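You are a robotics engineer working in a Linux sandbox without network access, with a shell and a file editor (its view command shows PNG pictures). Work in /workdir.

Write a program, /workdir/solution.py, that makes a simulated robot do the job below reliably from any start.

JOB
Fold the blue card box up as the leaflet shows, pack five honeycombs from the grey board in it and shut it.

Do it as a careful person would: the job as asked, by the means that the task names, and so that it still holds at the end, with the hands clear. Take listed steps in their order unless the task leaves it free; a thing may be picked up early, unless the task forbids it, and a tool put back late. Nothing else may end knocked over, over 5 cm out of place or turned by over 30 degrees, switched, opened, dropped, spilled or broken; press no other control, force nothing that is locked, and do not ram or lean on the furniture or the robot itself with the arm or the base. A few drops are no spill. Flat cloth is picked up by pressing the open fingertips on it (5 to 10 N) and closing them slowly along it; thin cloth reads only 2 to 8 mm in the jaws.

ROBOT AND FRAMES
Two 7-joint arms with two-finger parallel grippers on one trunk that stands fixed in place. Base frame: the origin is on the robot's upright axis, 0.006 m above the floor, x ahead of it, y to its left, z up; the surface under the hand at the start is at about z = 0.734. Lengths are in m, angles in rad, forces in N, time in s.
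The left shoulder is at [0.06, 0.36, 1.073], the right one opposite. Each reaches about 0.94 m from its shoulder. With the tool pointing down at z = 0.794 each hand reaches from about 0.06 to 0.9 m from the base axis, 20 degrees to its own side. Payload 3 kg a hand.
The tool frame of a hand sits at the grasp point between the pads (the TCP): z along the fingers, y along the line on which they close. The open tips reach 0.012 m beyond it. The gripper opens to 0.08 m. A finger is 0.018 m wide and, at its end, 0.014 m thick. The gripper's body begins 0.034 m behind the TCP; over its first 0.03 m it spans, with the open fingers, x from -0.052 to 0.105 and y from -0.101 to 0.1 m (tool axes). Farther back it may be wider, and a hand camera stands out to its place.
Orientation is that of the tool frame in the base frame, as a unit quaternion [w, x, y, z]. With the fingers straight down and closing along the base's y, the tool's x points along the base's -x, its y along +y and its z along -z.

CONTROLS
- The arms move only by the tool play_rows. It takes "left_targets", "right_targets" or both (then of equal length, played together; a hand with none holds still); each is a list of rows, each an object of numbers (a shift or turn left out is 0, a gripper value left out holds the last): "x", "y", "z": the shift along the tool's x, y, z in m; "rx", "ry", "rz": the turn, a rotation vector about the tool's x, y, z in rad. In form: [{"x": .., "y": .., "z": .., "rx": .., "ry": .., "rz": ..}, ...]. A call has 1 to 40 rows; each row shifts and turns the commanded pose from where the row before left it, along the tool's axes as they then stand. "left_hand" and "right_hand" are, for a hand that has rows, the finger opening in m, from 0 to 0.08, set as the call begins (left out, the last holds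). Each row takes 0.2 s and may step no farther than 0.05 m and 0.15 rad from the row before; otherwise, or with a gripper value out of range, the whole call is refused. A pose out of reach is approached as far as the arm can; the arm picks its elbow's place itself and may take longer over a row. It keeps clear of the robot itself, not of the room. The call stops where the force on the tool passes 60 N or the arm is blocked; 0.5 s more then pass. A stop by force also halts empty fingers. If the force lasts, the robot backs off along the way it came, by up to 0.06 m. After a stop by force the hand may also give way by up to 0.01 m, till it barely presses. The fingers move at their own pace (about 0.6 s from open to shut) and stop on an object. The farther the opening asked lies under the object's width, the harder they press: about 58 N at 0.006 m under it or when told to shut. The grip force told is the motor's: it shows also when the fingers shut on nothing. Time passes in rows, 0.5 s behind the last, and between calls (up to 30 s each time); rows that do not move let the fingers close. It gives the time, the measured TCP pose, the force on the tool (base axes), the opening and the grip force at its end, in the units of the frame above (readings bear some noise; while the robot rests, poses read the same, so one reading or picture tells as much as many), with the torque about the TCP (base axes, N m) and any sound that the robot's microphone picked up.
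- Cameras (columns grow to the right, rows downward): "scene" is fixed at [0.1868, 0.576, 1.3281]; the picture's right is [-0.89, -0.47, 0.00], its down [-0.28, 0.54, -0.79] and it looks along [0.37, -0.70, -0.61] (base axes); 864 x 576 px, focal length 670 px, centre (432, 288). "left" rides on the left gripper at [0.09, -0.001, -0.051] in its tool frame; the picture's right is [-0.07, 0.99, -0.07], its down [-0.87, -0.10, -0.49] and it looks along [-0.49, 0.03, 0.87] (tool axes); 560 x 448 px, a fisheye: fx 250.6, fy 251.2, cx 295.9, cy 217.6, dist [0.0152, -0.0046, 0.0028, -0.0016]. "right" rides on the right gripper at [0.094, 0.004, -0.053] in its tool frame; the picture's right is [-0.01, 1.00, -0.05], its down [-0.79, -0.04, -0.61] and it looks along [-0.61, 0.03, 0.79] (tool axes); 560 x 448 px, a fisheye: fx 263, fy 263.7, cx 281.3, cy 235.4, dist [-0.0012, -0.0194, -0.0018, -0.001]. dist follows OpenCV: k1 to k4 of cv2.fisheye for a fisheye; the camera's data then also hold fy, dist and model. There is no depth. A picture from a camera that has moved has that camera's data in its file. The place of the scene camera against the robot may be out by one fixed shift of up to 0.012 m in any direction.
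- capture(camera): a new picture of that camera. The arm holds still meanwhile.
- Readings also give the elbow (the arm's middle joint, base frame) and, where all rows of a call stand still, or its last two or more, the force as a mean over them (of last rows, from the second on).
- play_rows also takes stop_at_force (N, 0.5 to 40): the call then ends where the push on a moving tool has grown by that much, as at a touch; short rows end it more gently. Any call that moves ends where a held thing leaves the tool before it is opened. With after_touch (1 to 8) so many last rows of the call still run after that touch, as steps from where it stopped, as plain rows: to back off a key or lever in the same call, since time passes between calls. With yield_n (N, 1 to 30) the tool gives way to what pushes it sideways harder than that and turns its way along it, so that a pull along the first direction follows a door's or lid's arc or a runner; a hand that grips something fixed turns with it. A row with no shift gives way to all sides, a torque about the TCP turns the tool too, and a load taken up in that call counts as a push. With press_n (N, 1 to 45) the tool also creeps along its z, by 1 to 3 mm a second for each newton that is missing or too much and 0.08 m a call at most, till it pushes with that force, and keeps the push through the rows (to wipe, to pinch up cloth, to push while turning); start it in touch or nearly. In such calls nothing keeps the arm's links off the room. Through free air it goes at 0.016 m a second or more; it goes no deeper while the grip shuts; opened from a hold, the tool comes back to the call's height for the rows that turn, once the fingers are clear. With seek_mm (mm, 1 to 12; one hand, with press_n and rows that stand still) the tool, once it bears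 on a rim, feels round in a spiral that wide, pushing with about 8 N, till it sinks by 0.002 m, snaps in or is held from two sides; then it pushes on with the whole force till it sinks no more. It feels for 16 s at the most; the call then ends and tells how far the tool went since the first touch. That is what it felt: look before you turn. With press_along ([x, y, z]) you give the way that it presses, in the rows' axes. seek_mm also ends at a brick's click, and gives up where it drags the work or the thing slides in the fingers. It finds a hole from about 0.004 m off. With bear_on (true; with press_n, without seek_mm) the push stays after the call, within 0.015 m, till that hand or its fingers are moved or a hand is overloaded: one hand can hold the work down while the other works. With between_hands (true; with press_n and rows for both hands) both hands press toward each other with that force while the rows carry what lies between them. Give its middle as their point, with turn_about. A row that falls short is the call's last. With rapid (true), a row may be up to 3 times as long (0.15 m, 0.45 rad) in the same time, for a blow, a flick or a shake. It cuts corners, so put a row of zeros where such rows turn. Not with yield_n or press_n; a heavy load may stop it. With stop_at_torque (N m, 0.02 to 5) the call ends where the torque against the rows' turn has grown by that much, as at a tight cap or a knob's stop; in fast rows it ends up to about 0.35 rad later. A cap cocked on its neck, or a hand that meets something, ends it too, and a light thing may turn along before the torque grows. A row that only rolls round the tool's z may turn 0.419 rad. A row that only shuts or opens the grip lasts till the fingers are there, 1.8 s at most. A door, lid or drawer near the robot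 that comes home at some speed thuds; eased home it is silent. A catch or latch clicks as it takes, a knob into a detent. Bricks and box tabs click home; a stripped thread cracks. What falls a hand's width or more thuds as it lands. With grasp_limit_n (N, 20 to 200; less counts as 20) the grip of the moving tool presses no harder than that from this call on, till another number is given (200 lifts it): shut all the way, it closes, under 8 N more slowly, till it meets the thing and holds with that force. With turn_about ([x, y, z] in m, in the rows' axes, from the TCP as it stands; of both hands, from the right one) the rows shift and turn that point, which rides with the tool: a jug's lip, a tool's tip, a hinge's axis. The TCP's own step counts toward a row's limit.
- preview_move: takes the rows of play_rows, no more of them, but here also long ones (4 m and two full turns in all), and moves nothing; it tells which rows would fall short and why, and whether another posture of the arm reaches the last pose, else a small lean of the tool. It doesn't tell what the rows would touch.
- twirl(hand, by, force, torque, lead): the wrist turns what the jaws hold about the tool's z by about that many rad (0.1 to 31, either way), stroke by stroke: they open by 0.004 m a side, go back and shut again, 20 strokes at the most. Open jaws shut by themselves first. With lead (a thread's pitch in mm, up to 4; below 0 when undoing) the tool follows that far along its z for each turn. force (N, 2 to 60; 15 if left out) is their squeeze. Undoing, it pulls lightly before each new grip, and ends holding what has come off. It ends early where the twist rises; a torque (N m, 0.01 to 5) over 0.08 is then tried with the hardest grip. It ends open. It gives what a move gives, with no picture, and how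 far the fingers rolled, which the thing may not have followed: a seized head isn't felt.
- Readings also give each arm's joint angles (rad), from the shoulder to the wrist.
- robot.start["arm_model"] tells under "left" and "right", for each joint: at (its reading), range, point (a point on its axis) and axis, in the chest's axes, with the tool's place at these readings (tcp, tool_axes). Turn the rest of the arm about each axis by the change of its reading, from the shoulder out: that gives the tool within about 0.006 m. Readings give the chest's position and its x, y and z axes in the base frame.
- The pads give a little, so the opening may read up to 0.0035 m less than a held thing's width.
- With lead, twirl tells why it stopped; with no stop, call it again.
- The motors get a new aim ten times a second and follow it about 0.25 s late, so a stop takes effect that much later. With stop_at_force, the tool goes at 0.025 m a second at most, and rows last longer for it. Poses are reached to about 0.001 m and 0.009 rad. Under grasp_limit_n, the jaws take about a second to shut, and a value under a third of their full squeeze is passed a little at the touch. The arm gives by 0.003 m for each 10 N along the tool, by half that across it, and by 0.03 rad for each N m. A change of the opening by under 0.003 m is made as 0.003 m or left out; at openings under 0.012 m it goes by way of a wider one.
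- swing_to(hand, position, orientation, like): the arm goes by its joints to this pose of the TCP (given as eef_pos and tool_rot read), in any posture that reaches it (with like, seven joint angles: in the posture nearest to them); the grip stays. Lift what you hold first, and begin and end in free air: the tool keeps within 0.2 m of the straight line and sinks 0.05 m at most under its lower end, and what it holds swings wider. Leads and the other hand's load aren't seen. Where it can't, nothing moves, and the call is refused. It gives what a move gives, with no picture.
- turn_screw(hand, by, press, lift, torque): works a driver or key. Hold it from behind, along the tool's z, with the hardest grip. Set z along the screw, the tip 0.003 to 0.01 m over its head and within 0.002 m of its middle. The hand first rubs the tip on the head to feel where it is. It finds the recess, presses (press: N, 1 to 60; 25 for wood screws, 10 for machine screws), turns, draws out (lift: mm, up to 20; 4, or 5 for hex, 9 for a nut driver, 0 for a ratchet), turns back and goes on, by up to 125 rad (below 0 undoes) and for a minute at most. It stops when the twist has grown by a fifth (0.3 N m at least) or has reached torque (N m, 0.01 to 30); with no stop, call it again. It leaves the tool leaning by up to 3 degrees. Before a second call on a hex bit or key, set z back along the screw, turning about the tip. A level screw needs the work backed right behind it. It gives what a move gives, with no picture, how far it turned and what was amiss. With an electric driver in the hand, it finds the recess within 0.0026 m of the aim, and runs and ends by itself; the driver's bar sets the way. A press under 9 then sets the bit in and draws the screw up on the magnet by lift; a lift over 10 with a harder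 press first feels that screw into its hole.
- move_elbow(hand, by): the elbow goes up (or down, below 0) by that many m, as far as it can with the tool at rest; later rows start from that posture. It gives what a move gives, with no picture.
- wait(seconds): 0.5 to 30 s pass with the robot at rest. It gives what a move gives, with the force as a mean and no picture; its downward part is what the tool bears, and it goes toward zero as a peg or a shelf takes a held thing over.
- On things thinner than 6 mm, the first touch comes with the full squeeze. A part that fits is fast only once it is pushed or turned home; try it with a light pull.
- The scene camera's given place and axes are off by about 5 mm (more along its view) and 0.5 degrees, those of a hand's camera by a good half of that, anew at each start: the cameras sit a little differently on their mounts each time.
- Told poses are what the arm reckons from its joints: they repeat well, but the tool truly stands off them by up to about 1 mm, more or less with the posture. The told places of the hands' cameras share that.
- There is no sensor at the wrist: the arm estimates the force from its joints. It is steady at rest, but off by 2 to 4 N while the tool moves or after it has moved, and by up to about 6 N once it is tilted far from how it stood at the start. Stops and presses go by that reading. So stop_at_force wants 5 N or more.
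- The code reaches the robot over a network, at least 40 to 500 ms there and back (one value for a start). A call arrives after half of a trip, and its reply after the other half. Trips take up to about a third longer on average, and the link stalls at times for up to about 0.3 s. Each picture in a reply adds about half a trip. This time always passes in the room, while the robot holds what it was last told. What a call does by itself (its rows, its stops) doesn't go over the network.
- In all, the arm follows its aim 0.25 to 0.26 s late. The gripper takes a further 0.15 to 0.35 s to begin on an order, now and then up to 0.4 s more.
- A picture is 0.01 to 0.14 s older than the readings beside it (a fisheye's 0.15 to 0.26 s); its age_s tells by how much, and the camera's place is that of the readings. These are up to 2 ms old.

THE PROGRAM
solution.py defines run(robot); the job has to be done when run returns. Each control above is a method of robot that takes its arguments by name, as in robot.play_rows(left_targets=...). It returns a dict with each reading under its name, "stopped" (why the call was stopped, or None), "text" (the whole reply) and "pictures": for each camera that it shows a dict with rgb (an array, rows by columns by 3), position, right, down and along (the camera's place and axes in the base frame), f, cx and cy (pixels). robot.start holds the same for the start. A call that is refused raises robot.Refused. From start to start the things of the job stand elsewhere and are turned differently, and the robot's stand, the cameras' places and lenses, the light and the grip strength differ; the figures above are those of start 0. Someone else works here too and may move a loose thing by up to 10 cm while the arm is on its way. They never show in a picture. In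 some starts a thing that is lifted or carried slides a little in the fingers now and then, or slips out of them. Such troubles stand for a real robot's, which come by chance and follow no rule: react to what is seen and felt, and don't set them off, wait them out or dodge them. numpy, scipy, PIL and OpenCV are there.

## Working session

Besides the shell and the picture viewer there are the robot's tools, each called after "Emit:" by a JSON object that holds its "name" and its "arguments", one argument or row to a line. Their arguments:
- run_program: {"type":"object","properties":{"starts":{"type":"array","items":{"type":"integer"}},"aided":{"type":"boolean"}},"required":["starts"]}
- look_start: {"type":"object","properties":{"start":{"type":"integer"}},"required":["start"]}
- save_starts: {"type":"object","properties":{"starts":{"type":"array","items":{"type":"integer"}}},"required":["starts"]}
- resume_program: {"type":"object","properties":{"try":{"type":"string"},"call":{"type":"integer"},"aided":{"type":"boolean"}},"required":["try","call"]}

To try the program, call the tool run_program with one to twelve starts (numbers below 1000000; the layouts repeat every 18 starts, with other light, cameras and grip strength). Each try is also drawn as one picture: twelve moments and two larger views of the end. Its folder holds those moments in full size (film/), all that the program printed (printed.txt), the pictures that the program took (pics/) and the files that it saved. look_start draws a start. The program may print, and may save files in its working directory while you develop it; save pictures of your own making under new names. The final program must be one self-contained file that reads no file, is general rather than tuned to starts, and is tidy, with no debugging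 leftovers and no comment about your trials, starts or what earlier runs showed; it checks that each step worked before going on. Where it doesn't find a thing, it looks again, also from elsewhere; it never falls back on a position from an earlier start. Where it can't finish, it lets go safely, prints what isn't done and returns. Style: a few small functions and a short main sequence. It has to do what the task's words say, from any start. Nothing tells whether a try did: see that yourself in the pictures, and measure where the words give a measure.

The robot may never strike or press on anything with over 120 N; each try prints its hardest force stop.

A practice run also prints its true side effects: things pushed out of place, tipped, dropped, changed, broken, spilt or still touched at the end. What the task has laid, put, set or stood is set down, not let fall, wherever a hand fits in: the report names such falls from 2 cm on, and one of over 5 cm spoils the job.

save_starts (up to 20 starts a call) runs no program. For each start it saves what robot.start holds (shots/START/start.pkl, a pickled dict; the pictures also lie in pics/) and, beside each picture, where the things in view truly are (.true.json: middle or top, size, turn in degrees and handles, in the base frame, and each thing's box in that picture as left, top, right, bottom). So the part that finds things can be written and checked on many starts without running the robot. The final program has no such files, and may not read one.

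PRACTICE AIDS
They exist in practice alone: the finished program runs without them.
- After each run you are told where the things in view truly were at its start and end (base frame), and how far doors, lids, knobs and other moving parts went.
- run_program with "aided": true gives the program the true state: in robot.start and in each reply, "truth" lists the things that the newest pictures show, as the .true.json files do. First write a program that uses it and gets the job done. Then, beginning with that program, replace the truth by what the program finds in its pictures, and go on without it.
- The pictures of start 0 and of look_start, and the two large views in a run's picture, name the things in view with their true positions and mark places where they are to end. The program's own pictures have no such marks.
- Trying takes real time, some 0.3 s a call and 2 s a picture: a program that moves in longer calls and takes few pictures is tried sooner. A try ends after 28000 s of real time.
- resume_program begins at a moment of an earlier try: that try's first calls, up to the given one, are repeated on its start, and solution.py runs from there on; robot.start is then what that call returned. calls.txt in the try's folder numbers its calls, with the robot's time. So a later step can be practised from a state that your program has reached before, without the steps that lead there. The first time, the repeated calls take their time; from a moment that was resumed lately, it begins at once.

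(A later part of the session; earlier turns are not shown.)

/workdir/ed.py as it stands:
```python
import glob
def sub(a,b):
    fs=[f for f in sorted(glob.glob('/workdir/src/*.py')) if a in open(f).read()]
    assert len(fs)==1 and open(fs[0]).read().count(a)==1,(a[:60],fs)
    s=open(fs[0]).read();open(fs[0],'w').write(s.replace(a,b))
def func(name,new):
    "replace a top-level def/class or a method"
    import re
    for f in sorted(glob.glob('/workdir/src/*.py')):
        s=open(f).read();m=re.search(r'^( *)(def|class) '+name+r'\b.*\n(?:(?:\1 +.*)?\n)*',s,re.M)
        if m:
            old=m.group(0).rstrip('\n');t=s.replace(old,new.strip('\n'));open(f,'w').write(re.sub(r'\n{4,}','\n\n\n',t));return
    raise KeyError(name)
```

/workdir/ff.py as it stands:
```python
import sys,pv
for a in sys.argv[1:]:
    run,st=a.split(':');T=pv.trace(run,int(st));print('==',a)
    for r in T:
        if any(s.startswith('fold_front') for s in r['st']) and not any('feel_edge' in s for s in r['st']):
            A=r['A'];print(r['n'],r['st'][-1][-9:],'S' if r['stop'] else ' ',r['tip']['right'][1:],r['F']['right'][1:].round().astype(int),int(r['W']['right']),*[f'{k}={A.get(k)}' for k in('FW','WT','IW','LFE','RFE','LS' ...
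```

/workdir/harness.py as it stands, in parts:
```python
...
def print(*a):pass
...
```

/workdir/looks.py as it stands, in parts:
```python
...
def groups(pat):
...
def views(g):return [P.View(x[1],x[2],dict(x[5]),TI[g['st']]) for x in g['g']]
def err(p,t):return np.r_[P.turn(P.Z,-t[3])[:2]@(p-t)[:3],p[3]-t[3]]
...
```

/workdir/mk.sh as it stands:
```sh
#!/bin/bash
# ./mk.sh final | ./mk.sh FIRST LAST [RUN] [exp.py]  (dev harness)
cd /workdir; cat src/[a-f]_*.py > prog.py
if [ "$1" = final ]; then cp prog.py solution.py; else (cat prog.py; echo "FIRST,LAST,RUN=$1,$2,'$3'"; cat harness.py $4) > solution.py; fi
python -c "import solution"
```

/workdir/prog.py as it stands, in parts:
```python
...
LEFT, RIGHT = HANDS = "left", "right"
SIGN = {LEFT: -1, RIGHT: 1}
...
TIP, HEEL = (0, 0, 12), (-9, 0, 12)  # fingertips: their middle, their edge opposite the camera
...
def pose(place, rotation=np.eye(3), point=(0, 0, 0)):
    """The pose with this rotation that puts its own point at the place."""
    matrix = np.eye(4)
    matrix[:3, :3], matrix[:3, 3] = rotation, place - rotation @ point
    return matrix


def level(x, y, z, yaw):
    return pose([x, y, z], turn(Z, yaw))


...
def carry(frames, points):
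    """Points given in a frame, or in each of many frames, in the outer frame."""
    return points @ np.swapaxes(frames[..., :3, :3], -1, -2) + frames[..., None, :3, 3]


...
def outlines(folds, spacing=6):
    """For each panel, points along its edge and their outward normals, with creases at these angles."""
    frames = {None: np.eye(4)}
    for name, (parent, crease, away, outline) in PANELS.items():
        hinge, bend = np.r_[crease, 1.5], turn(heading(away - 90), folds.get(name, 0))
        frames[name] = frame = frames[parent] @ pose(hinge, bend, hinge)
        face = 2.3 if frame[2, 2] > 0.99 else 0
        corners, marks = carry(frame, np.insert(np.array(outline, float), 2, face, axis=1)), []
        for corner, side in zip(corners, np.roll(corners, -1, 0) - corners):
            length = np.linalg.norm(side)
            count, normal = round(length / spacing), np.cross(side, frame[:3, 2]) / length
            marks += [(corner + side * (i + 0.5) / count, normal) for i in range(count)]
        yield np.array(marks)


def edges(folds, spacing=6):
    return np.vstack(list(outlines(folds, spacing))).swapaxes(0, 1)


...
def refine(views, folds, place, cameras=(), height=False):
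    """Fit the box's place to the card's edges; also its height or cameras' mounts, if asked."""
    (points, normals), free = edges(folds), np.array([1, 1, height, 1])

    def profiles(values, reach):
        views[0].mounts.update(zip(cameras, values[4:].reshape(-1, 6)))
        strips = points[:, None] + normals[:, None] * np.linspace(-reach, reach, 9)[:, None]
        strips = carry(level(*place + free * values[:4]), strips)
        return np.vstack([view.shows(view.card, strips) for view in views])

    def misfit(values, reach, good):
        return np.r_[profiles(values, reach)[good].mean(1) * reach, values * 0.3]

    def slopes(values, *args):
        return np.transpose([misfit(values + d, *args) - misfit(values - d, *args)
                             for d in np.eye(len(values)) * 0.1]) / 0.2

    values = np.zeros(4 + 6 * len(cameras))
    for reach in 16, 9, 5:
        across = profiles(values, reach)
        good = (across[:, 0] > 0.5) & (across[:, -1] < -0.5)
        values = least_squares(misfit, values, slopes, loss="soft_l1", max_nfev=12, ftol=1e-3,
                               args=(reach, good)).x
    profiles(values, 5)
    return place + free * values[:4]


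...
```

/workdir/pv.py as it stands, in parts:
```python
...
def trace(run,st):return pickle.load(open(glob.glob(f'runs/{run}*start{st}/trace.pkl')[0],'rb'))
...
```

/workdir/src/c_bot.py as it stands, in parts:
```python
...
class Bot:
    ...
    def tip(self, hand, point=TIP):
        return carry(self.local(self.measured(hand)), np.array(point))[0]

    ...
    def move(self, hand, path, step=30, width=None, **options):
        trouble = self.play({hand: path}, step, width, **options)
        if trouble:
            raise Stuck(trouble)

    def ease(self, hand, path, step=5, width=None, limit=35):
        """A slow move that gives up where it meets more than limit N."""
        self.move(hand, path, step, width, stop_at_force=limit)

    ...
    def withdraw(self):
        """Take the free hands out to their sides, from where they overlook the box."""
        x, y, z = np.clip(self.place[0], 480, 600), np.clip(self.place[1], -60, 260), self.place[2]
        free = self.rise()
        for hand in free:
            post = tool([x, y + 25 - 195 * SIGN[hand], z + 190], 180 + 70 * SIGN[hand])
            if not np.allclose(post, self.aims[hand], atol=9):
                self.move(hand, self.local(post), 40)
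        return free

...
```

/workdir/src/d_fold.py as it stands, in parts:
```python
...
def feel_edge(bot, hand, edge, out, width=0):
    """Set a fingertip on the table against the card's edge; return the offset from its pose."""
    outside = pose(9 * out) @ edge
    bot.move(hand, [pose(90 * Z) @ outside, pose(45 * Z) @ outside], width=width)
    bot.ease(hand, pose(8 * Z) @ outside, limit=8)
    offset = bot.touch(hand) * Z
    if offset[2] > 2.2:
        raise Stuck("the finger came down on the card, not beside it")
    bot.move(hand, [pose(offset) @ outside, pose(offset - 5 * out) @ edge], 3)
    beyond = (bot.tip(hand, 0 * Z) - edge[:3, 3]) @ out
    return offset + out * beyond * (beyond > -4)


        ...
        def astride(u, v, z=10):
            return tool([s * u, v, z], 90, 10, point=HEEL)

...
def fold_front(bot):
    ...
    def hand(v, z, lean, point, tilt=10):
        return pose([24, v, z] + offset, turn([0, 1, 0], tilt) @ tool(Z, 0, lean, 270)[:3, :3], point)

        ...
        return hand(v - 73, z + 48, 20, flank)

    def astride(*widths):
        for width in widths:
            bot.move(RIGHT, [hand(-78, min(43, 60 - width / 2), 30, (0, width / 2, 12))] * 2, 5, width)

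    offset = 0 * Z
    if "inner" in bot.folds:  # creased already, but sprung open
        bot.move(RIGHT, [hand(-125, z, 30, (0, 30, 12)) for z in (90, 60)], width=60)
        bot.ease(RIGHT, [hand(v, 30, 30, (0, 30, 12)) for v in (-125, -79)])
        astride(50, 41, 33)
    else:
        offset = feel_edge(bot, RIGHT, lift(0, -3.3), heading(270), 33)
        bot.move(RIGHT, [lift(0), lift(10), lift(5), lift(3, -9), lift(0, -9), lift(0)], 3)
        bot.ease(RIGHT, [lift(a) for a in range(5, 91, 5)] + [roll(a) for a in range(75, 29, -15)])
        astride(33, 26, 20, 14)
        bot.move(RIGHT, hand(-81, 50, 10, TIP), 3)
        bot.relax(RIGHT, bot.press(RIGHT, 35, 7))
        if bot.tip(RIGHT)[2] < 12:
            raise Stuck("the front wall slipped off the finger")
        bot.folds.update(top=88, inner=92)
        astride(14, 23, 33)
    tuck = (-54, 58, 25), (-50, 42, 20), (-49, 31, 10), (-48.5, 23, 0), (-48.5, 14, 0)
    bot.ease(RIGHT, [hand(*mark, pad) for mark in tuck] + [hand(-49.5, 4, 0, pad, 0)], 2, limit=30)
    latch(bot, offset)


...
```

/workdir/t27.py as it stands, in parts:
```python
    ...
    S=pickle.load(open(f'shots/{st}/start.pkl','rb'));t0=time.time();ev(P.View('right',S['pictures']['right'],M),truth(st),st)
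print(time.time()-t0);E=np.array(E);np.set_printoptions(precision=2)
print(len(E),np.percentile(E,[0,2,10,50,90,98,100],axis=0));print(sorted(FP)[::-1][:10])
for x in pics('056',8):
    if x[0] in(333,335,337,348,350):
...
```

```bash
cd /workdir && cat looks.py; for a in 0 1 3 5 6 8 11 13 14 15; do python ff.py 062:$a | grep -E -m2 "==|press" -B2 -A1| grep -v "^--" | grep -v front:700 | cut -c1-100; python ff.py 062:$a | grep -m1 -E "front:710" | cut -c1-100; done
```

```text
import pv,numpy as np,pickle,prog as P,glob
TI={}
def groups(pat):
    G=[]
    for d in sorted(glob.glob(f'runs/{pat}_*')):
        run,st=d[5:8],int(d.split('start')[1]);L=pv.pics(run,st)
        TI[st]={c:[] for c in('scene','left','right')}
        for x in L[:12]:P.colours(x[2]['rgb'],TI[st][x[1]])
        for i,x in enumerate(L):
            if x[1]=='scene' and '' in x[6]:
                g=[x]
                for y in L[i+1:i+3]:
                    if y[0]==g[-1][0]+1 and y[1]!='scene':g.append(y)
                    else:break
                t=g[-1][6][''];pl=x[3];true=np.r_[np.array(t['centre'][:2])*1000,pl[2],pl[3]+(t['yaw']-pl[3]+180)%360-180]
                if x[4]:G.append(dict(st=st,n=x[0],g=g,place=pl,folds=x[4],true=true,T=g[-1][6]))
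    return G
def views(g):return [P.View(x[1],x[2],dict(x[5]),TI[g['st']]) for x in g['g']]
def err(p,t):return np.r_[P.turn(P.Z,-t[3])[:2]@(p-t)[:3],p[3]-t[3]]
def stage(f):return len(f)-('floor' in f),f.get('floor',0)>0,f.get('back',0)//30
== 062:0
175 tride:691   [-69.5  52. ] [-2 13] 14 FW=88 WT=60 IW=7 LFE=97 RFE=98 LS=81 RS=None
176 front:703   [-79.1  52.3] [-2  4] 13 FW=76 WT=78 IW=10 LFE=87 RFE=87 LS=84 RS=None
177 press:390   [-82.4  46. ] [-4 38] 14 FW=69 WT=102 IW=2 LFE=88 RFE=88 LS=90 RS=None
178 relax:396   [-81.6  46.7] [-2  9] 13 FW=71 WT=100 IW=4 LFE=89 RFE=89 LS=90 RS=None
182 front:710   [-64.5   2.8] [2 3] 32 FW=89 WT=97 IW=59 LFE=90 RFE=90 LS=90 RS=90
== 062:1
185 tride:691   [-70.   52.2] [ 2 13] 15 FW=88 WT=60 IW=7 LFE=101 RFE=100 LS=79 RS=None
186 front:703   [-78.8  53.3] [1 7] 14 FW=77 WT=76 IW=10 LFE=91 RFE=90 LS=83 RS=None
187 press:390   [-82.7  46.3] [-1 36] 14 FW=70 WT=101 IW=4 LFE=88 RFE=88 LS=90 RS=None
188 relax:396   [-81.1  47.8] [-1  6] 14 FW=72 WT=98 IW=4 LFE=88 RFE=88 LS=90 RS=None
192 front:710   [-65.1   3.1] [3 6] 32 FW=88 WT=97 IW=58 LFE=90 RFE=90 LS=90 RS=90
== 062:3
189 tride:691   [-70.5  51.4] [ 0 11] 14 FW=93 WT=50 IW=7 LFE=106 RFE=106 LS=77 RS=None
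190 front:703   [-79.1  53.3] [0 8] 14 FW=83 WT=66 IW=10 LFE=96 RFE=97 LS=81 RS=None
191 press:390   [-82.5  46.2] [-1 37] 14 FW=76 WT=100 IW=2 LFE=89 RFE=89 LS=90 RS=None
192 relax:396   [-82.3  46.8] [-3 11] 13 FW=76 WT=100 IW=1 LFE=89 RFE=89 LS=90 RS=None
196 front:710   [-65.8   2.6] [0 9] 33 FW=89 WT=97 IW=59 LFE=90 RFE=90 LS=90 RS=90
== 062:5
175 tride:691   [-71.1  50.8] [ 2 10] 15 FW=88 WT=63 IW=7 LFE=98 RFE=100 LS=82 RS=None
176 front:703   [-79.3  52.6] [3 5] 14 FW=78 WT=76 IW=10 LFE=88 RFE=90 LS=84 RS=None
177 press:390   [-82.4  46.5] [ 3 35] 15 FW=73 WT=100 IW=4 LFE=89 RFE=89 LS=90 RS=None
178 relax:396   [-82.1  47.2] [1 8] 14 FW=73 WT=100 IW=4 LFE=89 RFE=89 LS=90 RS=None
182 front:710   [-65.1   2.9] [3 5] 33 FW=89 WT=97 IW=59 LFE=90 RFE=90 LS=90 RS=90
== 062:6
189 tride:691   [-70.8  51.3] [-1 10] 15 FW=92 WT=54 IW=5 LFE=101 RFE=101 LS=81 RS=None
190 front:703   [-79.3  54. ] [-1  7] 14 FW=82 WT=67 IW=10 LFE=91 RFE=91 LS=82 RS=None
191 press:390   [-83.5  46. ] [-1 38] 15 FW=75 WT=101 IW=1 LFE=89 RFE=89 LS=90 RS=None
192 relax:396   [-82.3  47.1] [-3  9] 14 FW=75 WT=100 IW=2 LFE=89 RFE=89 LS=90 RS=None
196 front:710   [-64.7   3.1] [1 4] 33 FW=88 WT=97 IW=58 LFE=90 RFE=90 LS=90 RS=90
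== 062:8
175 tride:691   [-71.3  51.2] [ 3 13] 15 FW=93 WT=51 IW=6 LFE=107 RFE=106 LS=77 RS=None
176 front:703   [-80.5  52.9] [3 8] 14 FW=82 WT=69 IW=10 LFE=95 RFE=96 LS=81 RS=None
177 press:390   [-83.6  45.9] [ 0 36] 15 FW=75 WT=100 IW=1 LFE=89 RFE=89 LS=90 RS=None
178 relax:396   [-82.5  47. ] [0 8] 14 FW=76 WT=99 IW=1 LFE=89 RFE=89 LS=90 RS=None
182 front:710   [-66.2   2.8] [4 6] 33 FW=89 WT=97 IW=60 LFE=90 RFE=90 LS=90 RS=90
== 062:11
175 tride:691   [-72.4  52. ] [ 0 13] 15 FW=86 WT=62 IW=7 LFE=98 RFE=97 LS=80 RS=None
176 front:703   [-81.   52.3] [1 4] 14 FW=75 WT=79 IW=10 LFE=88 RFE=88 LS=84 RS=None
177 press:390   [-84.1  46.1] [ 2 36] 15 FW=70 WT=101 IW=4 LFE=88 RFE=88 LS=90 RS=None
178 relax:396   [-83.6  47. ] [-2  6] 14 FW=70 WT=100 IW=4 LFE=89 RFE=89 LS=90 RS=None
182 front:710 S [-66.1  54.1] [-3  7] 32 FW=82 WT=76 IW=3 LFE=89 RFE=89 LS=89 RS=None
== 062:13
189 tride:691   [-68.6  51.2] [ 1 15] 14 FW=89 WT=59 IW=7 LFE=100 RFE=98 LS=81 RS=82
190 front:703   [-77.9  52.5] [1 8] 14 FW=78 WT=76 IW=10 LFE=90 RFE=88 LS=84 RS=84
191 press:390   [-81.5  46.2] [ 0 37] 14 FW=72 WT=100 IW=3 LFE=89 RFE=89 LS=90 RS=90
192 relax:396   [-80.   47.3] [-1  7] 13 FW=74 WT=99 IW=4 LFE=89 RFE=89 LS=90 RS=90
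196 front:710   [-64.3   2.7] [1 2] 32 FW=89 WT=97 IW=59 LFE=90 RFE=90 LS=90 RS=90
== 062:14
175 tride:691   [-71.5  51.5] [-2 12] 14 FW=88 WT=60 IW=7 LFE=101 RFE=100 LS=80 RS=None
176 front:703   [-80.   52.1] [-2  7] 13 FW=77 WT=78 IW=10 LFE=90 RFE=90 LS=84 RS=None
177 press:390   [-83.2  46.4] [-1 37] 14 FW=72 WT=100 IW=4 LFE=89 RFE=89 LS=90 RS=None
178 relax:396   [-82.6  47.1] [-4  5] 13 FW=72 WT=100 IW=4 LFE=89 RFE=89 LS=90 RS=None
182 front:710   [-65.7   2.7] [0 7] 32 FW=89 WT=98 IW=59 LFE=90 RFE=90 LS=91 RS=90
== 062:15
175 tride:691   [-70.1  52.8] [-4 16] 16 FW=86 WT=60 IW=9 LFE=102 RFE=101 LS=78 RS=None
176 front:703   [-78.4  53.6] [-2  7] 14 FW=76 WT=76 IW=10 LFE=91 RFE=91 LS=82 RS=None
177 press:390   [-85.7  45.8] [-9 40] 14 FW=64 WT=104 IW=3 LFE=88 RFE=88 LS=90 RS=None
178 relax:396   [-83.  47.] [-8 13] 14 FW=67 WT=102 IW=4 LFE=88 RFE=88 LS=90 RS=None
182 front:710 S [-61.7  55.1] [-4  7] 33 FW=80 WT=82 IW=1 LFE=89 RFE=89 LS=89 RS=None
```

```bash
cd /workdir && python ff.py 062:11 | cut -c1-100 | sed -n '12,70p' | grep -v "latch:72[03]"; python ff.py 062:15 | cut -c1-100 | sed -n '12,70p'| grep -v "latch:72[03]";  python ff.py 062:14 | cut -c1-100 | sed -n '12,16p'; python pv.py 062 0 181 198 | cut -c1-150; python - <<'E'
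import pv
for r in pv.trace('062',0):
    if 160<r['n']<190:print(r['n'],r['F']['left'].round(),r['tip']['left'],r['c'])
E
```

```text
179 tride:691   [-72.6  50.9] [-3 12] 14 FW=87 WT=68 IW=2 LFE=89 RFE=89 LS=90 RS=None
180 tride:691   [-68.8  53.2] [-2 13] 22 FW=87 WT=66 IW=2 LFE=89 RFE=89 LS=90 RS=None
181 tride:691   [-65.   55.5] [-4 15] 32 FW=87 WT=64 IW=2 LFE=89 RFE=89 LS=90 RS=None
182 front:710 S [-66.1  54.1] [-3  7] 32 FW=82 WT=76 IW=3 LFE=89 RFE=89 LS=89 RS=None
201 front:695   [-99.   72.8] [-1 -2] 59 FW=52 WT=58 IW=1 LFE=86 RFE=85 LS=88 RS=None
202 front:696   [-53.5  44.5] [-4  5] 59 FW=86 WT=57 IW=1 LFE=89 RFE=89 LS=87 RS=86
203 tride:691   [-56.9  44.9] [-3 -4] 50 FW=88 WT=50 IW=-1 LFE=89 RFE=90 LS=87 RS=86
204 tride:691   [-60.7  49.9] [-2  2] 40 FW=89 WT=38 IW=-2 LFE=90 RFE=89 LS=87 RS=86
205 tride:691   [-64.2  51.7] [-4  5] 31 FW=89 WT=30 IW=-4 LFE=90 RFE=90 LS=87 RS=86
206 front:710 S [-66.   41.9] [-4  1] 34 FW=82 WT=59 IW=1 LFE=89 RFE=88 LS=87 RS=86
227 front:695   [-97.4  74.7] [-1  1] 59 FW=52 WT=58 IW=1 LFE=85 RFE=84 LS=87 RS=None
228 front:696   [-52.4  46.2] [-4  1] 59 FW=88 WT=53 IW=1 LFE=90 RFE=92 LS=86 RS=84
229 tride:691   [-55.7  45.5] [-3 -4] 50 FW=90 WT=48 IW=-1 LFE=91 RFE=93 LS=86 RS=84
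230 tride:691   [-59.4  47.8] [-3 -4] 39 FW=91 WT=36 IW=-3 LFE=91 RFE=92 LS=86 RS=84
231 tride:691   [-62.   50.7] [-2 -5] 33 FW=90 WT=31 IW=-4 LFE=90 RFE=91 LS=86 RS=84
232 front:710 S [-66.4  51.5] [-1  0] 32 FW=84 WT=39 IW=-2 LFE=89 RFE=89 LS=86 RS=None
233 front:710 S [-64.5  39.4] [-3  1] 34 FW=82 WT=64 IW=2 LFE=88 RFE=88 LS=86 RS=84
254 front:695   [-99.   74.4] [0 1] 59 FW=52 WT=58 IW=1 LFE=84 RFE=83 LS=86 RS=None
255 front:696   [-53.7  46. ] [-3  4] 59 FW=86 WT=56 IW=1 LFE=89 RFE=91 LS=85 RS=83
256 tride:691   [-57.6  45.2] [-1 -5] 50 FW=87 WT=51 IW=-1 LFE=89 RFE=91 LS=85 RS=83
257 tride:691   [-60.5  47.9] [-2 -5] 41 FW=89 WT=39 IW=-2 LFE=90 RFE=91 LS=85 RS=83
258 tride:691   [-64.   52.5] [-4  2] 33 FW=88 WT=31 IW=-2 LFE=89 RFE=90 LS=85 RS=83
259 front:710 S [-64.   51.5] [-5 11] 26 FW=89 WT=37 IW=0 LFE=90 RFE=91 LS=85 RS=83
179 tride:691   [-70.5  52.3] [-7 26] 11 FW=86 WT=78 IW=2 LFE=89 RFE=89 LS=89 RS=None
180 tride:691   [-66.8  54.6] [-6 28] 20 FW=86 WT=76 IW=2 LFE=89 RFE=89 LS=89 RS=None
181 tride:691   [-62.2  57.1] [-7 27] 31 FW=86 WT=75 IW=2 LFE=89 RFE=89 LS=89 RS=None
182 front:710 S [-61.7  55.1] [-4  7] 33 FW=80 WT=82 IW=1 LFE=89 RFE=89 LS=89 RS=None
212 front:695   [-99.9  71.1] [-2  2] 59 FW=51 WT=59 IW=2 LFE=85 RFE=84 LS=88 RS=None
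213 front:696   [-54.2  41.6] [-7  2] 60 FW=84 WT=59 IW=2 LFE=89 RFE=89 LS=87 RS=85
214 tride:691   [-57.5  41.8] [-6 -2] 49 FW=87 WT=53 IW=0 LFE=89 RFE=89 LS=87 RS=85
215 tride:691   [-61.7  44.3] [-5 -2] 40 FW=86 WT=43 IW=-3 LFE=89 RFE=89 LS=87 RS=85
216 tride:691   [-64.3  49.3] [-5  2] 35 FW=87 WT=36 IW=-3 LFE=89 RFE=89 LS=87 RS=85
217 front:710   [-63.8   3.9] [4 4] 33 FW=83 WT=81 IW=30 LFE=89 RFE=89 LS=88 RS=88
230 latch:726   [-73.9  55.9] [  0 -20] 27 FW=59 WT=40 IW=81 LFE=89 RFE=87 LS=92 RS=89
231 latch:727   [-70.7  57.4] [-11 -12] 27 FW=60 WT=38 IW=82 LFE=89 RFE=87 LS=92 RS=88
232 touch:372   [-70.1  34.5] [-14  -3] 29 FW=72 WT=34 IW=81 LFE=88 RFE=88 LS=89 RS=88
253 front:695   [-96.8  75. ] [-4  2] 59 FW=52 WT=47 IW=38 LFE=86 RFE=85 LS=88 RS=None
254 front:696   [-51.3  45.5] [-7  3] 60 FW=88 WT=58 IW=47 LFE=90 RFE=92 LS=87 RS=85
255 tride:691   [-54.5  46.9] [-5 -1] 51 FW=90 WT=57 IW=47 LFE=92 RFE=94 LS=87 RS=85
256 tride:691   [-58.6  49.6] [-4  0] 42 FW=90 WT=56 IW=47 LFE=92 RFE=94 LS=87 RS=85
257 tride:691   [-61.6  51.2] [-5  0] 33 FW=90 WT=56 IW=47 LFE=92 RFE=94 LS=87 RS=86
258 front:710   [-62.8   5.4] [-1  2] 33 FW=88 WT=75 IW=77 LFE=89 RFE=89 LS=88 RS=88
266 latch:726   [-71.6  64.3] [-2  0] 21 FW=89 WT=81 IW=98 LFE=90 RFE=90 LS=89 RS=None
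267 latch:727   [-65.4  64.2] [-3  0] 0 FW=89 WT=81 IW=98 LFE=90 RFE=90 LS=89 RS=None
268 touch:372 S [-64.4  48. ] [-2  8] 0 FW=90 WT=86 IW=93 LFE=90 RFE=90 LS=89 RS=89
179 tride:691   [-72.3  50.9] [-6 16] 13 FW=87 WT=69 IW=2 LFE=89 RFE=89 LS=90 RS=None
180 tride:691   [-68.8  52.9] [-5 17] 22 FW=86 WT=67 IW=2 LFE=89 RFE=89 LS=90 RS=None
181 tride:691   [-64.9  55.2] [-6 16] 32 FW=87 WT=65 IW=2 LFE=89 RFE=89 LS=90 RS=None
182 front:710   [-65.7   2.7] [0 7] 32 FW=89 WT=98 IW=59 LFE=90 RFE=90 LS=91 RS=90
183 latch:720   [-65.1   2.8] [3 3] 27 FW=89 WT=97 IW=62 LFE=90 RFE=90 LS=91 RS=90
181 443 astride:691  r [ 24.6 -63.2  48.6] F[-2 -3  4] w33 WT=75 IW=3 LBE=88 FW=87 RFE=90 LS=88 LFE=89 RS=87 e [ 0.6  2.2 -0.7] 0.9
182 450 fold_front:710  r [ 23.1 -64.5   2.8] F[-1  2  3] w33 IW=59 FW=89 WT=97 LS=90 RS=90
183 451 latch:720  r [ 23.1 -64.    3. ] F[-1  4  3] w27 IW=62
184 452 latch:720 S r [ 22.7 -69.7   3.4] F[0 0 1] w19 IW=90 WT=78 RS=88 e [ 0.5 -0.6 -0.7] -0.1
185 453 latch:720  r [ 23.5 -69.3   3.3] F[-2 -2 -6] w19 
186 460 latch:720  r [ 24.1 -72.5   5.4] F[-1 -3 -8] w9 IW=109 WT=71
187 461 latch:723 S r [ 23.5 -72.4   6. ] F[ 0 -1  0] w21  e [-0.9  0.9 -0.7] -0.1
188 462 relax:396  l [-31.   47.2  18.5] F[-1  1  0] w34 RBE=90
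189 464 rise:427  r [ 23.9 -72.3 120. ] F[-1 -1 -1] w21 
190 465 rise:427  l [-31.7  46.5 120.2] F[-1  2  1] w34 
193 468 withdraw:437  r [ 114.5 -126.3  189.9] F[-1  0  0] w21 
194 470 withdraw:437  l [-147.3  163.8  190. ] F[-1 -1  1] w34 
161 [-0.  0.  2.] [-34.3  45.6   4.6] (177, 'l6', 'edge')
162 [ 3.  3. 34.] [-34.4  45.7   4.1] (178, 'l6', 'edge')
165 [ 2.  2. 34.] [-34.4  45.6   4.1] (119, 'edge', 'edge')
166 [ 2.  2. 34.] [-34.4  45.6   4.1] (114, 'edge', 'edge')
167 [ 2.  2. 34.] [-34.5  45.5   4.1] (114, 'edge', 'edge')
168 [ 1.  5. 34.] [-34.9  46.9   4.2] (107, 'edge', 'edge')
169 [ 0.  5. 34.] [-35.1  47.1   4.2] (107, 'edge', 'edge')
170 [ 0.  5. 34.] [-35.2  47.2   4.2] (59, 'l7', 'edge')
171 [-0.  5. 35.] [-35.2  47.2   4.2] (41, 'l7', 'edge')
172 [ 0.  6. 34.] [-35.2  47.2   4.2] (54, 'l7', 'edge')
173 [ 1.  5. 34.] [-35.1  47.1   4.2] (56, 'l7', 'edge')
174 [ 1.  5. 34.] [-35.   47.1   4.2] (58, 'l7', 'edge')
175 [ 1.  5. 34.] [-35.   47.1   4.2] (60, 'l7', 'edge')
176 [ 1.  4. 34.] [-35.1  47.    4.2] (43, 'l7', 'edge')
177 [ 1.  5. 33.] [-35.1  46.9   4.2] (46, 'l7', 'edge')
178 [ 0.  5. 34.] [-35.1  46.8   4.2] (46, 'l7', 'edge')
179 [ 0.  5. 33.] [-35.2  46.8   4.2] (59, 'l7', 'edge')
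180 [ 0.  5. 34.] [-35.2  46.8   4.2] (56, 'l7', 'edge')
181 [ 0.  4. 34.] [-35.2  46.8   4.2] (54, 'l7', 'edge')
182 [ 0.  4. 34.] [-35.1  46.5   4.2] (10, 'edge', 'edge')
183 [ 0.  3. 34.] [-35.   46.    4.1] (10, 'edge', 'edge')
184 [ 0. -0. 35.] [-34.8  44.5   4. ] (13, 'edge', 'edge')
185 [ 1.  0. 34.] [-34.7  44.7   4. ] (13, 'edge', 'edge')
186 [ 1.  1. 35.] [-34.8  45.5   4.3] (16, 'edge', 'edge')
187 [1. 1. 3.] [-34.8  45.8   4.7] (16, 'edge', 'edge')
188 [-1.  1.  0.] [-31.   47.2  18.5] (13, 'edge', 'edge')
189 [-1.  1.  0.] [-31.1  46.9  18.4] (17, 'l7', 'edge')
```

```bash
cd /workdir && python pv.py 062 8 314 362 | cut -c1-150; python - <<'E'
import pv
for st,a,b in (8,316,319),(3,295,299),(13,293,295),(14,313,316):
  for r in pv.trace('062',st):
    if a<=r['n']<=b:print(st,r['n'],r['st'][-1],r['tip']['left'],r['tip']['right'],r['c'])
E
grep -v "^  !" runs/062_start14/dev.txt | tail -8; cat kin.py | tail -22
```

```text
314 777 withdraw:437  l [-36.9 216.6 188.9] F[ 0  1 -1] w0 BW=12 LBE=87 LW=94 RBE=89 RW=93 FLAP=96 LS=90 RS=90 e [-0.4  4.2 14.4] -0.2
317 781 relax:396  r [-16.6 151.    5.8] F[ 0  0 13] w26 
318 782 rise:427  r [-17.6 150.1 113.8] F[1 1 1] w26  e [-0.9  1.  -0.6] 0.8
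319 785 withdraw:437  r [  27.  -167.1  184.8] F[-1  0  1] w26 WT=92 FW=89 IW=87 LFE=90
323 790 hold:402  r [-39.5 -42.4  57. ] F[-1  0  2] w20  e [-1.   3.1 -0.6] 0.4
324 795 touch:372 S r [-38.3 -42.8   3.2] F[0 0 2] w20 
325 796 press:390  r [-38.3 -42.8   2.7] F[ 2  0 30] w20 
328 801 fold_back:751  l [ 50.6 264.1  52.5] F[0 0 0] w50 
329 804 fold_back:752  l [ 50.8 264.8   7.7] F[0 0 1] w50 LID=-3
330 805 fold_back:753  l [ 50.8 264.8   8. ] F[0 0 1] w50 
331 807 fold_back:754  l [ 50.9 266.8   7.6] F[1 3 1] w3 FLAP=90
332 816 fold_back:757  l [ 51.1 106.5 192.1] F[-3  2 -6] w3 FLAP=31 LID=6 LBE=89 e [-2.   2.9  1.4] 0.4
333 818 fold_back:757  l [ 50.7  86.1 194.2] F[ 0  2 -3] w3 FLAP=27
334 824 wait:378  
335 827 fold_back:759  l [ 50.9 189.5 156.2] F[-1 -2 -3] w3 FLAP=51 LID=2 LBE=87
336 828 fold_back:760 S l [ 51.3 191.  154.8] F[ 1 -1  0] w50 FLAP=56 e [-2.   2.9 -0.6] 0.4
337 830 relax:396  r [-35.7 -40.2  15.8] F[-1 -1 -1] w20 
338 831 rise:427  r [-36.1 -39.9 120. ] F[0 0 0] w20 FLAP=59
341 834 withdraw:437  r [  27.1 -167.7  189.8] F[0 1 0] w20 LID=0 BW=38 RFE=90
342 837 withdraw:437  l [-36.1 216.  190.2] F[0 0 0] w50 
349 847 hold:402  r [-39.3 -40.9  62.6] F[0 1 2] w20 
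350 852 touch:372 S r [-38.2 -41.4   3. ] F[-2  0  4] w20 
351 854 press:390  r [-38.1 -41.4   2.6] F[ 1  0 31] w20 
354 860 fold_back:751  l [ 48.8 263.1  54.3] F[-1  1  0] w50 LID=-3
355 862 fold_back:752  l [ 48.7 263.5   9.4] F[-1  1  2] w50 
356 863 fold_back:753  l [ 48.6 263.6   9.5] F[-1  1  2] w50 
357 866 fold_back:754  l [ 48.3 266.2   9.5] F[-1  5  1] w3 FLAP=90
358 874 fold_back:757  l [ 47.5 105.9 193.7] F[-5  3 -4] w3 FLAP=31 LID=6 LBE=89 e [-1.   3.4  1.4] -1.1
359 876 fold_back:757  l [ 47.6  86.4 196. ] F[-3  2 -3] w3 FLAP=27
360 882 wait:378  
361 886 fold_back:759  l [ 48.5 188.5 158.4] F[-3 -3 -5] w3 FLAP=50 LID=2 LBE=87
362 889 fold_back:760  l [ 48.5 188.3 157.9] F[1 0 1] w51 FLAP=55 e [-1.   3.4 -0.6] -1.1
8 317 relax:396 [-36.4 216.5 188.5] [-16.6 151.    5.8] (41, 'edge', 'l6')
8 318 rise:427 [-36.  216.8 188.2] [-17.6 150.1 113.8] (1, 'edge', 'bump')
8 319 withdraw:437 [-35.8 217.1 187.9] [  27.  -167.1  184.8] (266, 'edge', 'edge')
3 295 relax:396 [-44.7 221.9 188.5] [  1.7 151.4   6.3] (45, 'edge', 'l7')
3 296 rise:427 [-44.3 221.8 188.8] [  0.5 149.3 108.3] (-1, 'edge', 'bump')
3 297 rise:427 [-44.4 221.7 188.8] [ -0.2 149.5 120.9] (-5, 'edge', 'bump')
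3 298 withdraw:437 [-44.2 221.6 188.8] [ 116.  -133.2  183. ] (266, 'edge', 'edge')
13 293 relax:396 [-38.8 216.6 189.4] [  1.  151.    6.4] (52, 'edge', 'l6')
13 294 rise:427 [-38.4 216.8 189.2] [ -1.5 150.7 110.6] (10, 'edge', 'bump')
13 295 withdraw:437 [-38.4 216.8 189.2] [  26.3 -166.7  183.4] (265, 'edge', 'edge')
14 314 relax:396 [-70.8 209.3 188.8] [-15.5 150.4   6.3] (46, 'edge', 'l7')
14 315 rise:427 [-70.6 209.5 188.6] [-16.5 149.8 114.2] (-1, 'edge', 'bump')
14 316 withdraw:437 [-70.5 209.4 188.5] [  60.4 -158.4  186.5] (267, 'edge', 'edge')
11 right wing call 301 t 737 err [-1.5  5.6 13.3] 0.8 BW=10 RW=94 clr 8 edge bump 280
   secure 303 [-1.5  5.6 13.3] 0.8
12 flap call 313 t 771 err [-1.5  5.6 13.3] 0.8 FLAP=96 clr 50 edge l7 311
   secure 324 [-2.9  3.3 -0.7] -0.4
13 back call 338 t 831 err [-1.7  2.7 -0.7] -0.4 BW=38 FLAP=55 clr -1 edge bump 315
14 pack call 441 t 1055 err [-2.1  3.3 -0.7] -1.2  clr 35 edge hand 364
   secure 446 [-2.3  3.4 -0.7] -1.3
15 shut call 469 t 1126 err [-0.1 -0.1 -0.7] -2.3 BW=87 LBE=89 LID=93 FLAP=87 clr 28 edge hand 442
            F,P,A=s.fk(q);e=np.r_[(T[:3,3]-F[:3,3])/1000,.3*Rot.from_matrix(T[:3,:3]@F[:3,:3].T).as_rotvec()]
            if np.linalg.norm(e)<1e-4:break
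            J=np.vstack([np.cross(A,F[:3,3]-P).T/1000,.3*A.T])
            for _ in range(2):
                d=J.T@np.linalg.solve(J@J.T+1e-4*np.eye(6),e)
                J[:,((q+d<s.lim[:,0])|(q+d>s.lim[:,1]))]=0
            q=np.clip(q+d*min(1,.3/max(abs(d).max(),1e-9)),*s.lim.T)
        return q,np.linalg.norm(e)*1000
    def balls(s,q):
        T,P,A=s.fk(q);w=P[4];y=A[5]*(-1 if s.h=='left' else 1);f=A[4]*np.sign(A[4]@(w-P[3]));t=lambda *p:(T@np.r_[p,1])[:3]
        C=[('upper',P[1],P[2],62),('elbow',P[3]-55*A[3],P[3]+55*A[3],60),('fore',w-384*f,w-215*f,58),('plate',w-190*f+55*y,w+90*y,38),('wrist',w-10*y,w+85*y,52),
           ('l6',w,t(0,0,-207),48),('l7',t(0,0,-250),t(0,0,-135),47),('bump',t(0,0,-125),t(0,62,-125),34),('hand',t(0,-74,-88),t(0,74,-88),33),('palm',t(0,-82,-55),t(0,82,-55),22),
           ('cam',t(30,0,-90),t(102,0,-62),24),('fing',t(0,-8,-25),t(0,8,-25),18),('tip',t(0,-5,1),t(0,5,1),11)]
        C+=[('edge',t(x,-90,z),t(x,90,z),12) for x in(-20,20) for z in(-50,-66,-82)]
        B=[];N=[]
        for n,a,b,r in C:
            for k in np.linspace(0,1,int(np.linalg.norm(a-b)/(.5*r))+2):B.append(np.r_[a+(b-a)*k,r]);N.append(n)
        return np.array(B),N
def clearance(arms,qs):
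    (A,na),(B,nb)=[arms[h].balls(qs[h]) for h in ('left','right')]
    D=np.linalg.norm(A[:,None,:3]-B[None,:,:3],axis=2)-A[:,None,3]-B[None,:,3]
    i,j=np.unravel_index(D.argmin(),D.shape);return round(D[i,j]),na[i],nb[j]
```

```bash
cd /workdir && python - <<'E'
from ed import *
sub("y + 25 - 195 * SIGN[hand]","y + 30 - 205 * SIGN[hand]")
sub('''    bot.move(hand, [pose(offset) @ outside, pose(offset - 5 * out) @ edge], 3)
    beyond = (bot.tip(hand, 0 * Z) - edge[:3, 3]) @ out
    return offset + out * beyond * (beyond > -4)
''','''    for depth in range(2, 15, 3):
        bot.move(hand, pose(offset - depth * out) @ edge, 3)
        beyond = (bot.tip(hand, 0 * Z) - edge[:3, 3]) @ out
        if beyond + depth > 2:
            return offset + beyond * out
    return offset  # the edge is off the table already
''')
sub('''        bot.move(RIGHT, [hand(-125, z, 30, (0, 30, 12)) for z in (90, 60)], width=60)
        bot.ease(RIGHT, [hand(v, 30, 30, (0, 30, 12)) for v in (-125, -79)])
        astride(50, 41, 33)
''','''        bot.move(RIGHT, [hand(-125, z, 30, flank) for z in (130, 80)], width=33)
        bot.ease(RIGHT, [hand(v, 55.5, 30, flank) for v in (-125, -60)])
        astride(33)
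''')
sub("bot.move(RIGHT, hand(-81, 50, 10, TIP), 3)","bot.move(RIGHT, hand(-83, 49, 10, TIP), 3, 22)")
sub("astride(14, 23, 33)","astride(22, 33)")
E
./mk.sh 7 7 062; grep "^6 " runs/062_start15/dev.txt; cat > t37.py <<'E'
from looks import *
np.set_printoptions(precision=1,suppress=True,linewidth=200)
G=[g for g in groups('062') if len(g['g'])==3 and 0<g['folds'].get('back',0)<30 and not g['folds'].get('floor')]
def wing(p,t):return (np.linalg.inv(P.level(*t))@P.level(*p)@[0,236,0,1])[:2]-[0,236]
for g in G:
    V=views(g);T=g['T'];tr={'back':T['back wall']['now'],'flap':T['lid flap']['now'],'lid':T['lid']['now']};f=g['folds']
    o=[]
    for ff in f,{**f,'back':tr['back']},{**f,**tr}:
        p=P.refine(V,ff,g['place']);o+=[err(p,g['true']),wing(p,g['true'])[0].round(1),'|']
    print(g['st'],g['n'],f['back'],f['flap'],[round(x) for x in tr.values()],*o)
E
python t37.py
```

```text
6 left front ear call 153 t 372 err [-0.4  1.3  0.7] -0.5 RS=77 LS=80 RFE=76 LFE=75 clr 30 edge edge 146
0 288 6 39 [7, 32, -1] [-0.2  0.9  0.1] -0.7 | [-0.4  1.1  0.3] -1.7 | [-0.6  1.   0.1] -1.0 |
0 311 6 39 [9, 32, 0] [ 0.4  1.3 -0.8] 3.8 | [0.5 1.4 0.1] 0.1 | [ 0.5  1.5 -0.1] 0.8 |
1 269 6 39 [7, 32, -1] [0.  0.6 0.3] -1.1 | [0.3 1.3 0.5] -1.9 | [ 0.  -0.6  0.3] -1.2 |
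1 292 6 39 [9, 32, 0] [ 0.9 -0.7  0.3] -0.3 | [1.1 0.6 0.6] -1.5 | [ 2.4 -1.   1. ] -1.6 |
1 327 6 92 [10, 95, 0] [-0.1 -0.  -0.3] 1.2 | [-0.1  0.4 -0. ] 0.1 | [-0.   0.5 -0. ] 0.1 |
13 273 9 36 [9, 31, -1] [ 0.4  0.9 -0.2] 1.1 | [ 0.3  0.9 -0.3] 1.3 | [ 0.2  0.9 -0.3] 1.6 |
13 296 9 36 [11, 31, 0] [ 0.8  1.1 -1.1] 5.5 | [ 0.3  1.2 -0.6] 2.6 | [ 0.4  1.2 -0.6] 2.8 |
14 259 9 27 [8, 31, -1] [ 2.  -3.2  0.8] -1.2 | [ 2.  -2.8  0.5] -0.2 | [ 2.  -1.9  0.6] -0.5 |
14 282 9 27 [10, 31, 0] [ 2.1 -4.3  0.1] 1.5 | [ 2.2 -3.6  0.4] 0.4 | [ 2.3 -3.1  0.5] 0.4 |
14 317 9 92 [12, 96, 0] [ 2.  -3.7  0.4] 0.3 | [ 2.7 -2.5  1.4] -3.0 | [ 2.5 -2.2  1.2] -2.5 |
15 336 6 33 [8, 31, -1] [-2.7 -2.1 -0.4] -1.1 | [-2.8 -0.8 -0.1] -2.2 | [-2.8 -1.6 -0.2] -1.8 |
15 359 6 33 [10, 31, 0] [-3.   2.5 -1.6] 3.5 | [-2.6 -1.4 -0.3] -1.4 | [-2.3 -2.1 -0.2] -1.5 |
3 275 9 30 [10, 30, -1] [ 2.7 -3.5  0.2] 1.9 | [ 2.7 -2.9  0.6] 0.1 | [ 2.9 -3.4  0.3] 1.5 |
3 299 9 30 [12, 30, 0] [6.  1.1 0.5] 4.1 | [ 5.4 -2.6  0.8] 2.1 | [ 5.6 -2.9  0.8] 2.3 |
5 259 9 33 [9, 30, -1] [ 1.7 -3.   0.6] -0.6 | [ 1.8 -2.9  0.6] -0.9 | [ 1.5 -3.5  0.6] -0.9 |
5 282 9 33 [11, 30, 0] [ 1.7 -3.9  0. ] 1.6 | [ 1.8 -2.   0.9] -1.9 | [ 1.2 -3.1  0.7] -1.8 |
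6 273 9 30 [10, 30, -1] [ 1.4 -2.5  0.1] 1.1 | [ 1.6 -2.   0.4] -0.2 | [ 1.3 -2.3  0.1] 0.8 |
6 291 9 30 [11, 30, -1] [ 0.9 -2.7 -1.1] 5.3 | [ 1.  -2.1 -0.4] 2.6 | [ 1.1 -2.2 -0.6] 3.4 |
6 294 9 30 [11, 30, -1] [ 1.3 -2.9 -1. ] 5.4 | [ 0.9 -2.  -0.4] 2.7 | [ 0.9 -2.2 -0.6] 3.6 |
6 317 9 30 [12, 30, 0] [ 1.6 -2.4 -1.8] 8.9 | [ 2.2 -2.3 -0.2] 3.2 | [ 2.  -2.2 -0.3] 3.3 |
6 327 9 30 [13, 30, 0] [ 1.5 -3.7 -1.7] 8.3 | [ 1.4 -2.1 -0.1] 1.9 | [ 1.4 -2.2 -0.2] 2.3 |
8 262 9 30 [10, 30, -1] [ 1.9 -2.3  0.7] -1.1 | [ 1.8 -1.9  0.8] -1.5 | [ 1.9 -2.6  0.7] -0.8 |
8 285 9 30 [12, 30, 0] [ 1.4 -2.   0.2] 0.5 | [ 1.5 -1.9  0.6] -0.8 | [ 1.5 -2.   0.6] -0.8 |
8 320 9 92 [13, 96, 0] [ 1.  -3.1 -0.4] 2.5 | [ 0.8 -1.2  0.1] 0.6 | [ 0.8 -1.2  0.1] 0.5 |
8 343 9 92 [38, 59, 0] [ 2.4 -2.4 -1.8] 9.7 | [ 1.1 -2.9  0.1] 0.6 | [ 1.2 -2.7  0.3] 0.0 |
```

```bash
cd /workdir && python - <<'E'
from ed import *
sub('''    """Fit the box's place to the card's edges; also its height or cameras' mounts, if asked."""
    (points, normals), free = edges(folds), np.array([1, 1, height, 1])
''','''    """Fit the box's place to the card's edges; also its height or cameras' mounts, if asked."""
    (points, normals), free = edges(folds), np.array([1, 1, height, 1])
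    # A creased back wall creeps, so its angle is fitted too, in the height's stead.
    sway = edges({name: angle + (name == "back") for name, angle in folds.items()})[0] - points
''')
sub('''        strips = points[:, None] + normals[:, None] * np.linspace(-reach, reach, 9)[:, None]
        strips = carry(level(*place + free * values[:4]), strips)
''','''        strips = normals[:, None] * np.linspace(-reach, reach, 9)[:, None]
        strips = carry(level(*place + free * values[:4]), strips + (points + values[2] * sway)[:, None])
''')
s=open('t37.py').read().replace("for ff in f,{**f,'back':tr['back']},{**f,**tr}:","for ff in f,:").replace("0<g['folds'].get('back',0)<30","0<g['folds'].get('back',0)<50").replace("    print(g['st']","    E.append([*o[0],o[1],f['back']>30]);(abs(o[1])>3.3 or abs(o[0]).max()>3.5) and print(g['st']").replace("for g in G:","E=[]\nfor g in G:")+"E=np.array(E)\nfor k in 0,1:print((E[:,4]==k).sum(),E[E[:,4]==k].mean(0),E[E[:,4]==k].std(0))\n"
open('t37.py','w').write(s)
E
python t37.py | tail -2; ./mk.sh 7 13 062; python t37.py
```

```text
25 [ 1.1 -1.6 -0.3  2.4  0. ] [1.7 2.  0.8 3.2 0. ]
26 [ 1.2 -1.3  0.6 -1.4  1. ] [1.3 2.  0.8 3.2 0. ]Traceback (most recent call last):
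  File "/workdir/t37.py", line 10, in <module>
    p=P.refine(V,ff,g['place']);o+=[err(p,g['true']),wing(p,g['true'])[0].round(1),'|']
  File "/workdir/prog.py", line 210, in refine
    sway = edges({name: angle + (name == "back") for name, angle in folds.items()})[0] - points
           ~~~~~~~~~~~~~~~~~~~~~~~~~~~~~~~~~~~~~~~~~~~~~~~~~~~~~~~~~~~~~~~~~~~~~~~~~~~~^~~~~~~~
ValueError: operands could not be broadcast together with shapes (878,3) (874,3) 
```

```bash
cd /workdir && python - <<'E'
from ed import *
sub("round(length / spacing), np.cross","int(length / spacing + 0.51), np.cross")
E
./mk.sh 7 13 062; python t37.py
```

```text
1 494 38 54 [87, 87, 93] [ 3.2 -0.6 -1.1] 7.7 |
14 282 9 27 [10, 31, 0] [ 2.5 -3.7  0.7] -0.5 |
14 317 9 92 [12, 96, 0] [ 1.7 -4.  -0.1] 1.9 |
14 342 38 54 [38, 55, 0] [ 2.  -4.7  0.9] -1.5 |
14 361 38 54 [38, 55, 0] [ 2.3 -4.6  1. ] -1.9 |
14 380 38 54 [38, 55, 0] [ 2.1 -4.6  1. ] -2.1 |
14 399 38 54 [38, 55, 0] [ 2.1 -4.   1.2] -2.8 |
14 418 38 54 [38, 55, 0] [ 2.1 -4.2  1.1] -2.5 |
14 437 38 54 [38, 55, 0] [ 2.1 -3.9  1.1] -2.6 |
14 444 38 54 [38, 55, 0] [ 1.9 -4.   1. ] -2.4 |
3 299 9 30 [12, 30, 0] [ 5.7 -2.8  0.9] 2.0 |
6 291 9 30 [11, 30, -1] [ 1.3 -2.7 -0.6] 3.8 |
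6 294 9 30 [11, 30, -1] [ 1.1 -2.4 -0.7] 4.2 |
6 317 9 30 [12, 30, 0] [ 2.1 -2.7 -0.4] 3.9 |
8 343 9 92 [38, 59, 0] [ 2.2 -2.6 -1.6] 8.6 |
8 371 38 54 [37, 55, 0] [ 1.1 -2.6  1.1] -3.4 |
8 409 38 54 [37, 55, 0] [ 0.9 -2.5  1.1] -3.5 |
8 447 38 54 [37, 55, 0] [ 0.7 -2.5  1. ] -3.4 |
8 496 38 54 [87, 87, 92] [2.8 0.4 1.7] -4.2 |
25 [ 1.1 -1.7  0.   0.9  0. ] [1.7 1.6 0.6 2.4 0. ]
26 [ 1.  -1.8  0.6 -1.2  1. ] [1.2 2.1 0.7 2.6 0. ]
```

Emit:
{"name": "resume_program", "arguments": {
  "try": "062_start15",
  "call": 153,
  "aided": true
}}

```text
start 15: the program ran to its end; ended at 902 s after 263 calls; force stops 1, the hardest at 64 N; side effects: none; picture: runs/063_start15/film.png
truly, at the start (base frame, m): blue card box middle [0.441, 0.294, 0.742], turned -21.0 degrees; honeycomb middle [0.539, -0.089, 0.768], turned 153.0 degrees; blue card box inside top [0.441, 0.295, 0.743], turned -21.0 degrees; honeycomb middle [0.475, -0.083, 0.768], turned 99.0 degrees; honeycomb middle [0.459, 0.022, 0.768], turned 76.0 degrees; honeycomb middle [0.495, -0.143, 0.768], turned -42.0 degrees; honeycomb middle [0.379, -0.042, 0.768], turned 148.0 degrees; blue card box back wall middle [0.476, 0.386, 0.742], turned to -0.0 degrees (shut 90.0, open 0.0); blue card box right side middle [0.538, 0.256, 0.742], turned to 0.0 degrees (shut 90.0, open 0.0); blue card box left side middle [0.343, 0.331, 0.742], turned to 0.0 degrees (shut 90.0, open 0.0); blue card box front wall middle [0.405, 0.201, 0.742], turned to -0.0 degrees (shut 90.0, open 0.0); blue card box wall top middle [0.395, 0.177, 0.742], turned to -0.0 degrees (shut 90.0, open 0.0); blue card box right back ear middle [0.573, 0.348, 0.742], turned to 0.0 degrees (shut 90.0, open 0.0);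 blue card box left back ear middle [0.379, 0.423, 0.742], turned to 0.0 degrees (shut 90.0, open 0.0); blue card box right front ear middle [0.501, 0.161, 0.742], turned to -0.0 degrees (shut 90.0, open 0.0); blue card box left front ear middle [0.307, 0.236, 0.742], turned to -0.0 degrees (shut 90.0, open 0.0)
truly, at the end (base frame, m): blue card box middle [0.593, 0.204, 0.742], turned -6.0 degrees; honeycomb middle [0.407, -0.01, 0.768], turned 150.0 degrees; blue card box inside top [0.593, 0.206, 0.743], turned -6.0 degrees; honeycomb middle [0.475, -0.084, 0.768], turned 99.0 degrees; honeycomb middle [0.459, 0.022, 0.768], turned 76.0 degrees; honeycomb middle [0.495, -0.143, 0.768], turned -41.0 degrees; honeycomb middle [0.538, -0.089, 0.768], turned 154.0 degrees; blue card box right side middle [0.674, 0.196, 0.764], turned to 89.7 degrees (shut 90.0, open 0.0); blue card box wall top middle [0.586, 0.131, 0.787], turned to 85.7 degrees (shut 90.0, open 0.0); blue card box inner wall middle [0.586, 0.135, 0.765], turned to 93.4 degrees (shut 90.0, open 0.0); blue card box front wall middle [0.585, 0.128, 0.764], turned to 89.4 degrees (shut 90.0, open 0.0); blue card box lid flap middle [0.619, 0.459, 0.797], turned to 93.3 degrees (shut 90.0, open 0.0); blue card box right back ear middle [0.656, 0.271, 0.764], turned to 90.3 degrees (shut 90.0, open 0.0); blue card box left lid wing middle [0.537, 0.401, 0.783], turned to 94.4 degrees (shut 90.0, open 0.0); blue card box left front ear middle [0.533, 0.137, 0.765], turned to 89.6 degrees (shut 90.0, open 0.0); blue card box lid middle [0.612, 0.394, 0.765], turned to -0.7 degrees (shut 90.0, open 0.0)
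truly, parts that move: blue card box back wall turns from 90 (shut) to 0 (open) degrees: -0 at the start, -0.2 to 12.2 on the way, 12.2 at the end; blue card box right side turns from 90 (shut) to 0 (open) degrees: 0 at the start, 0 to 146.4 on the way, 89.7 at the end; blue card box left side turns from 90 (shut) to 0 (open) degrees: 0 at the start, 0 to 148.6 on the way, 89 at the end; blue card box front wall turns from 90 (shut) to 0 (open) degrees: -0 at the start, -0 to 96.8 on the way, 89.4 at the end; blue card box wall top turns from 90 (shut) to 0 (open) degrees: -0 at the start, -0 to 98.6 on the way, 85.7 at the end; blue card box right back ear turns from 90 (shut) to 0 (open) degrees: 0 at the start, -27.9 to 154 on the way, 90.3 at the end; blue card box left back ear turns from 90 (shut) to 0 (open) degrees: 0 at the start, -36.7 to 149.6 on the way, 87.4 at the end; blue card box right front ear turns from 90 (shut) to 0 (open) degrees: -0 at the start, -27.9 to 132.2 on the way, 89.6 at the end
```

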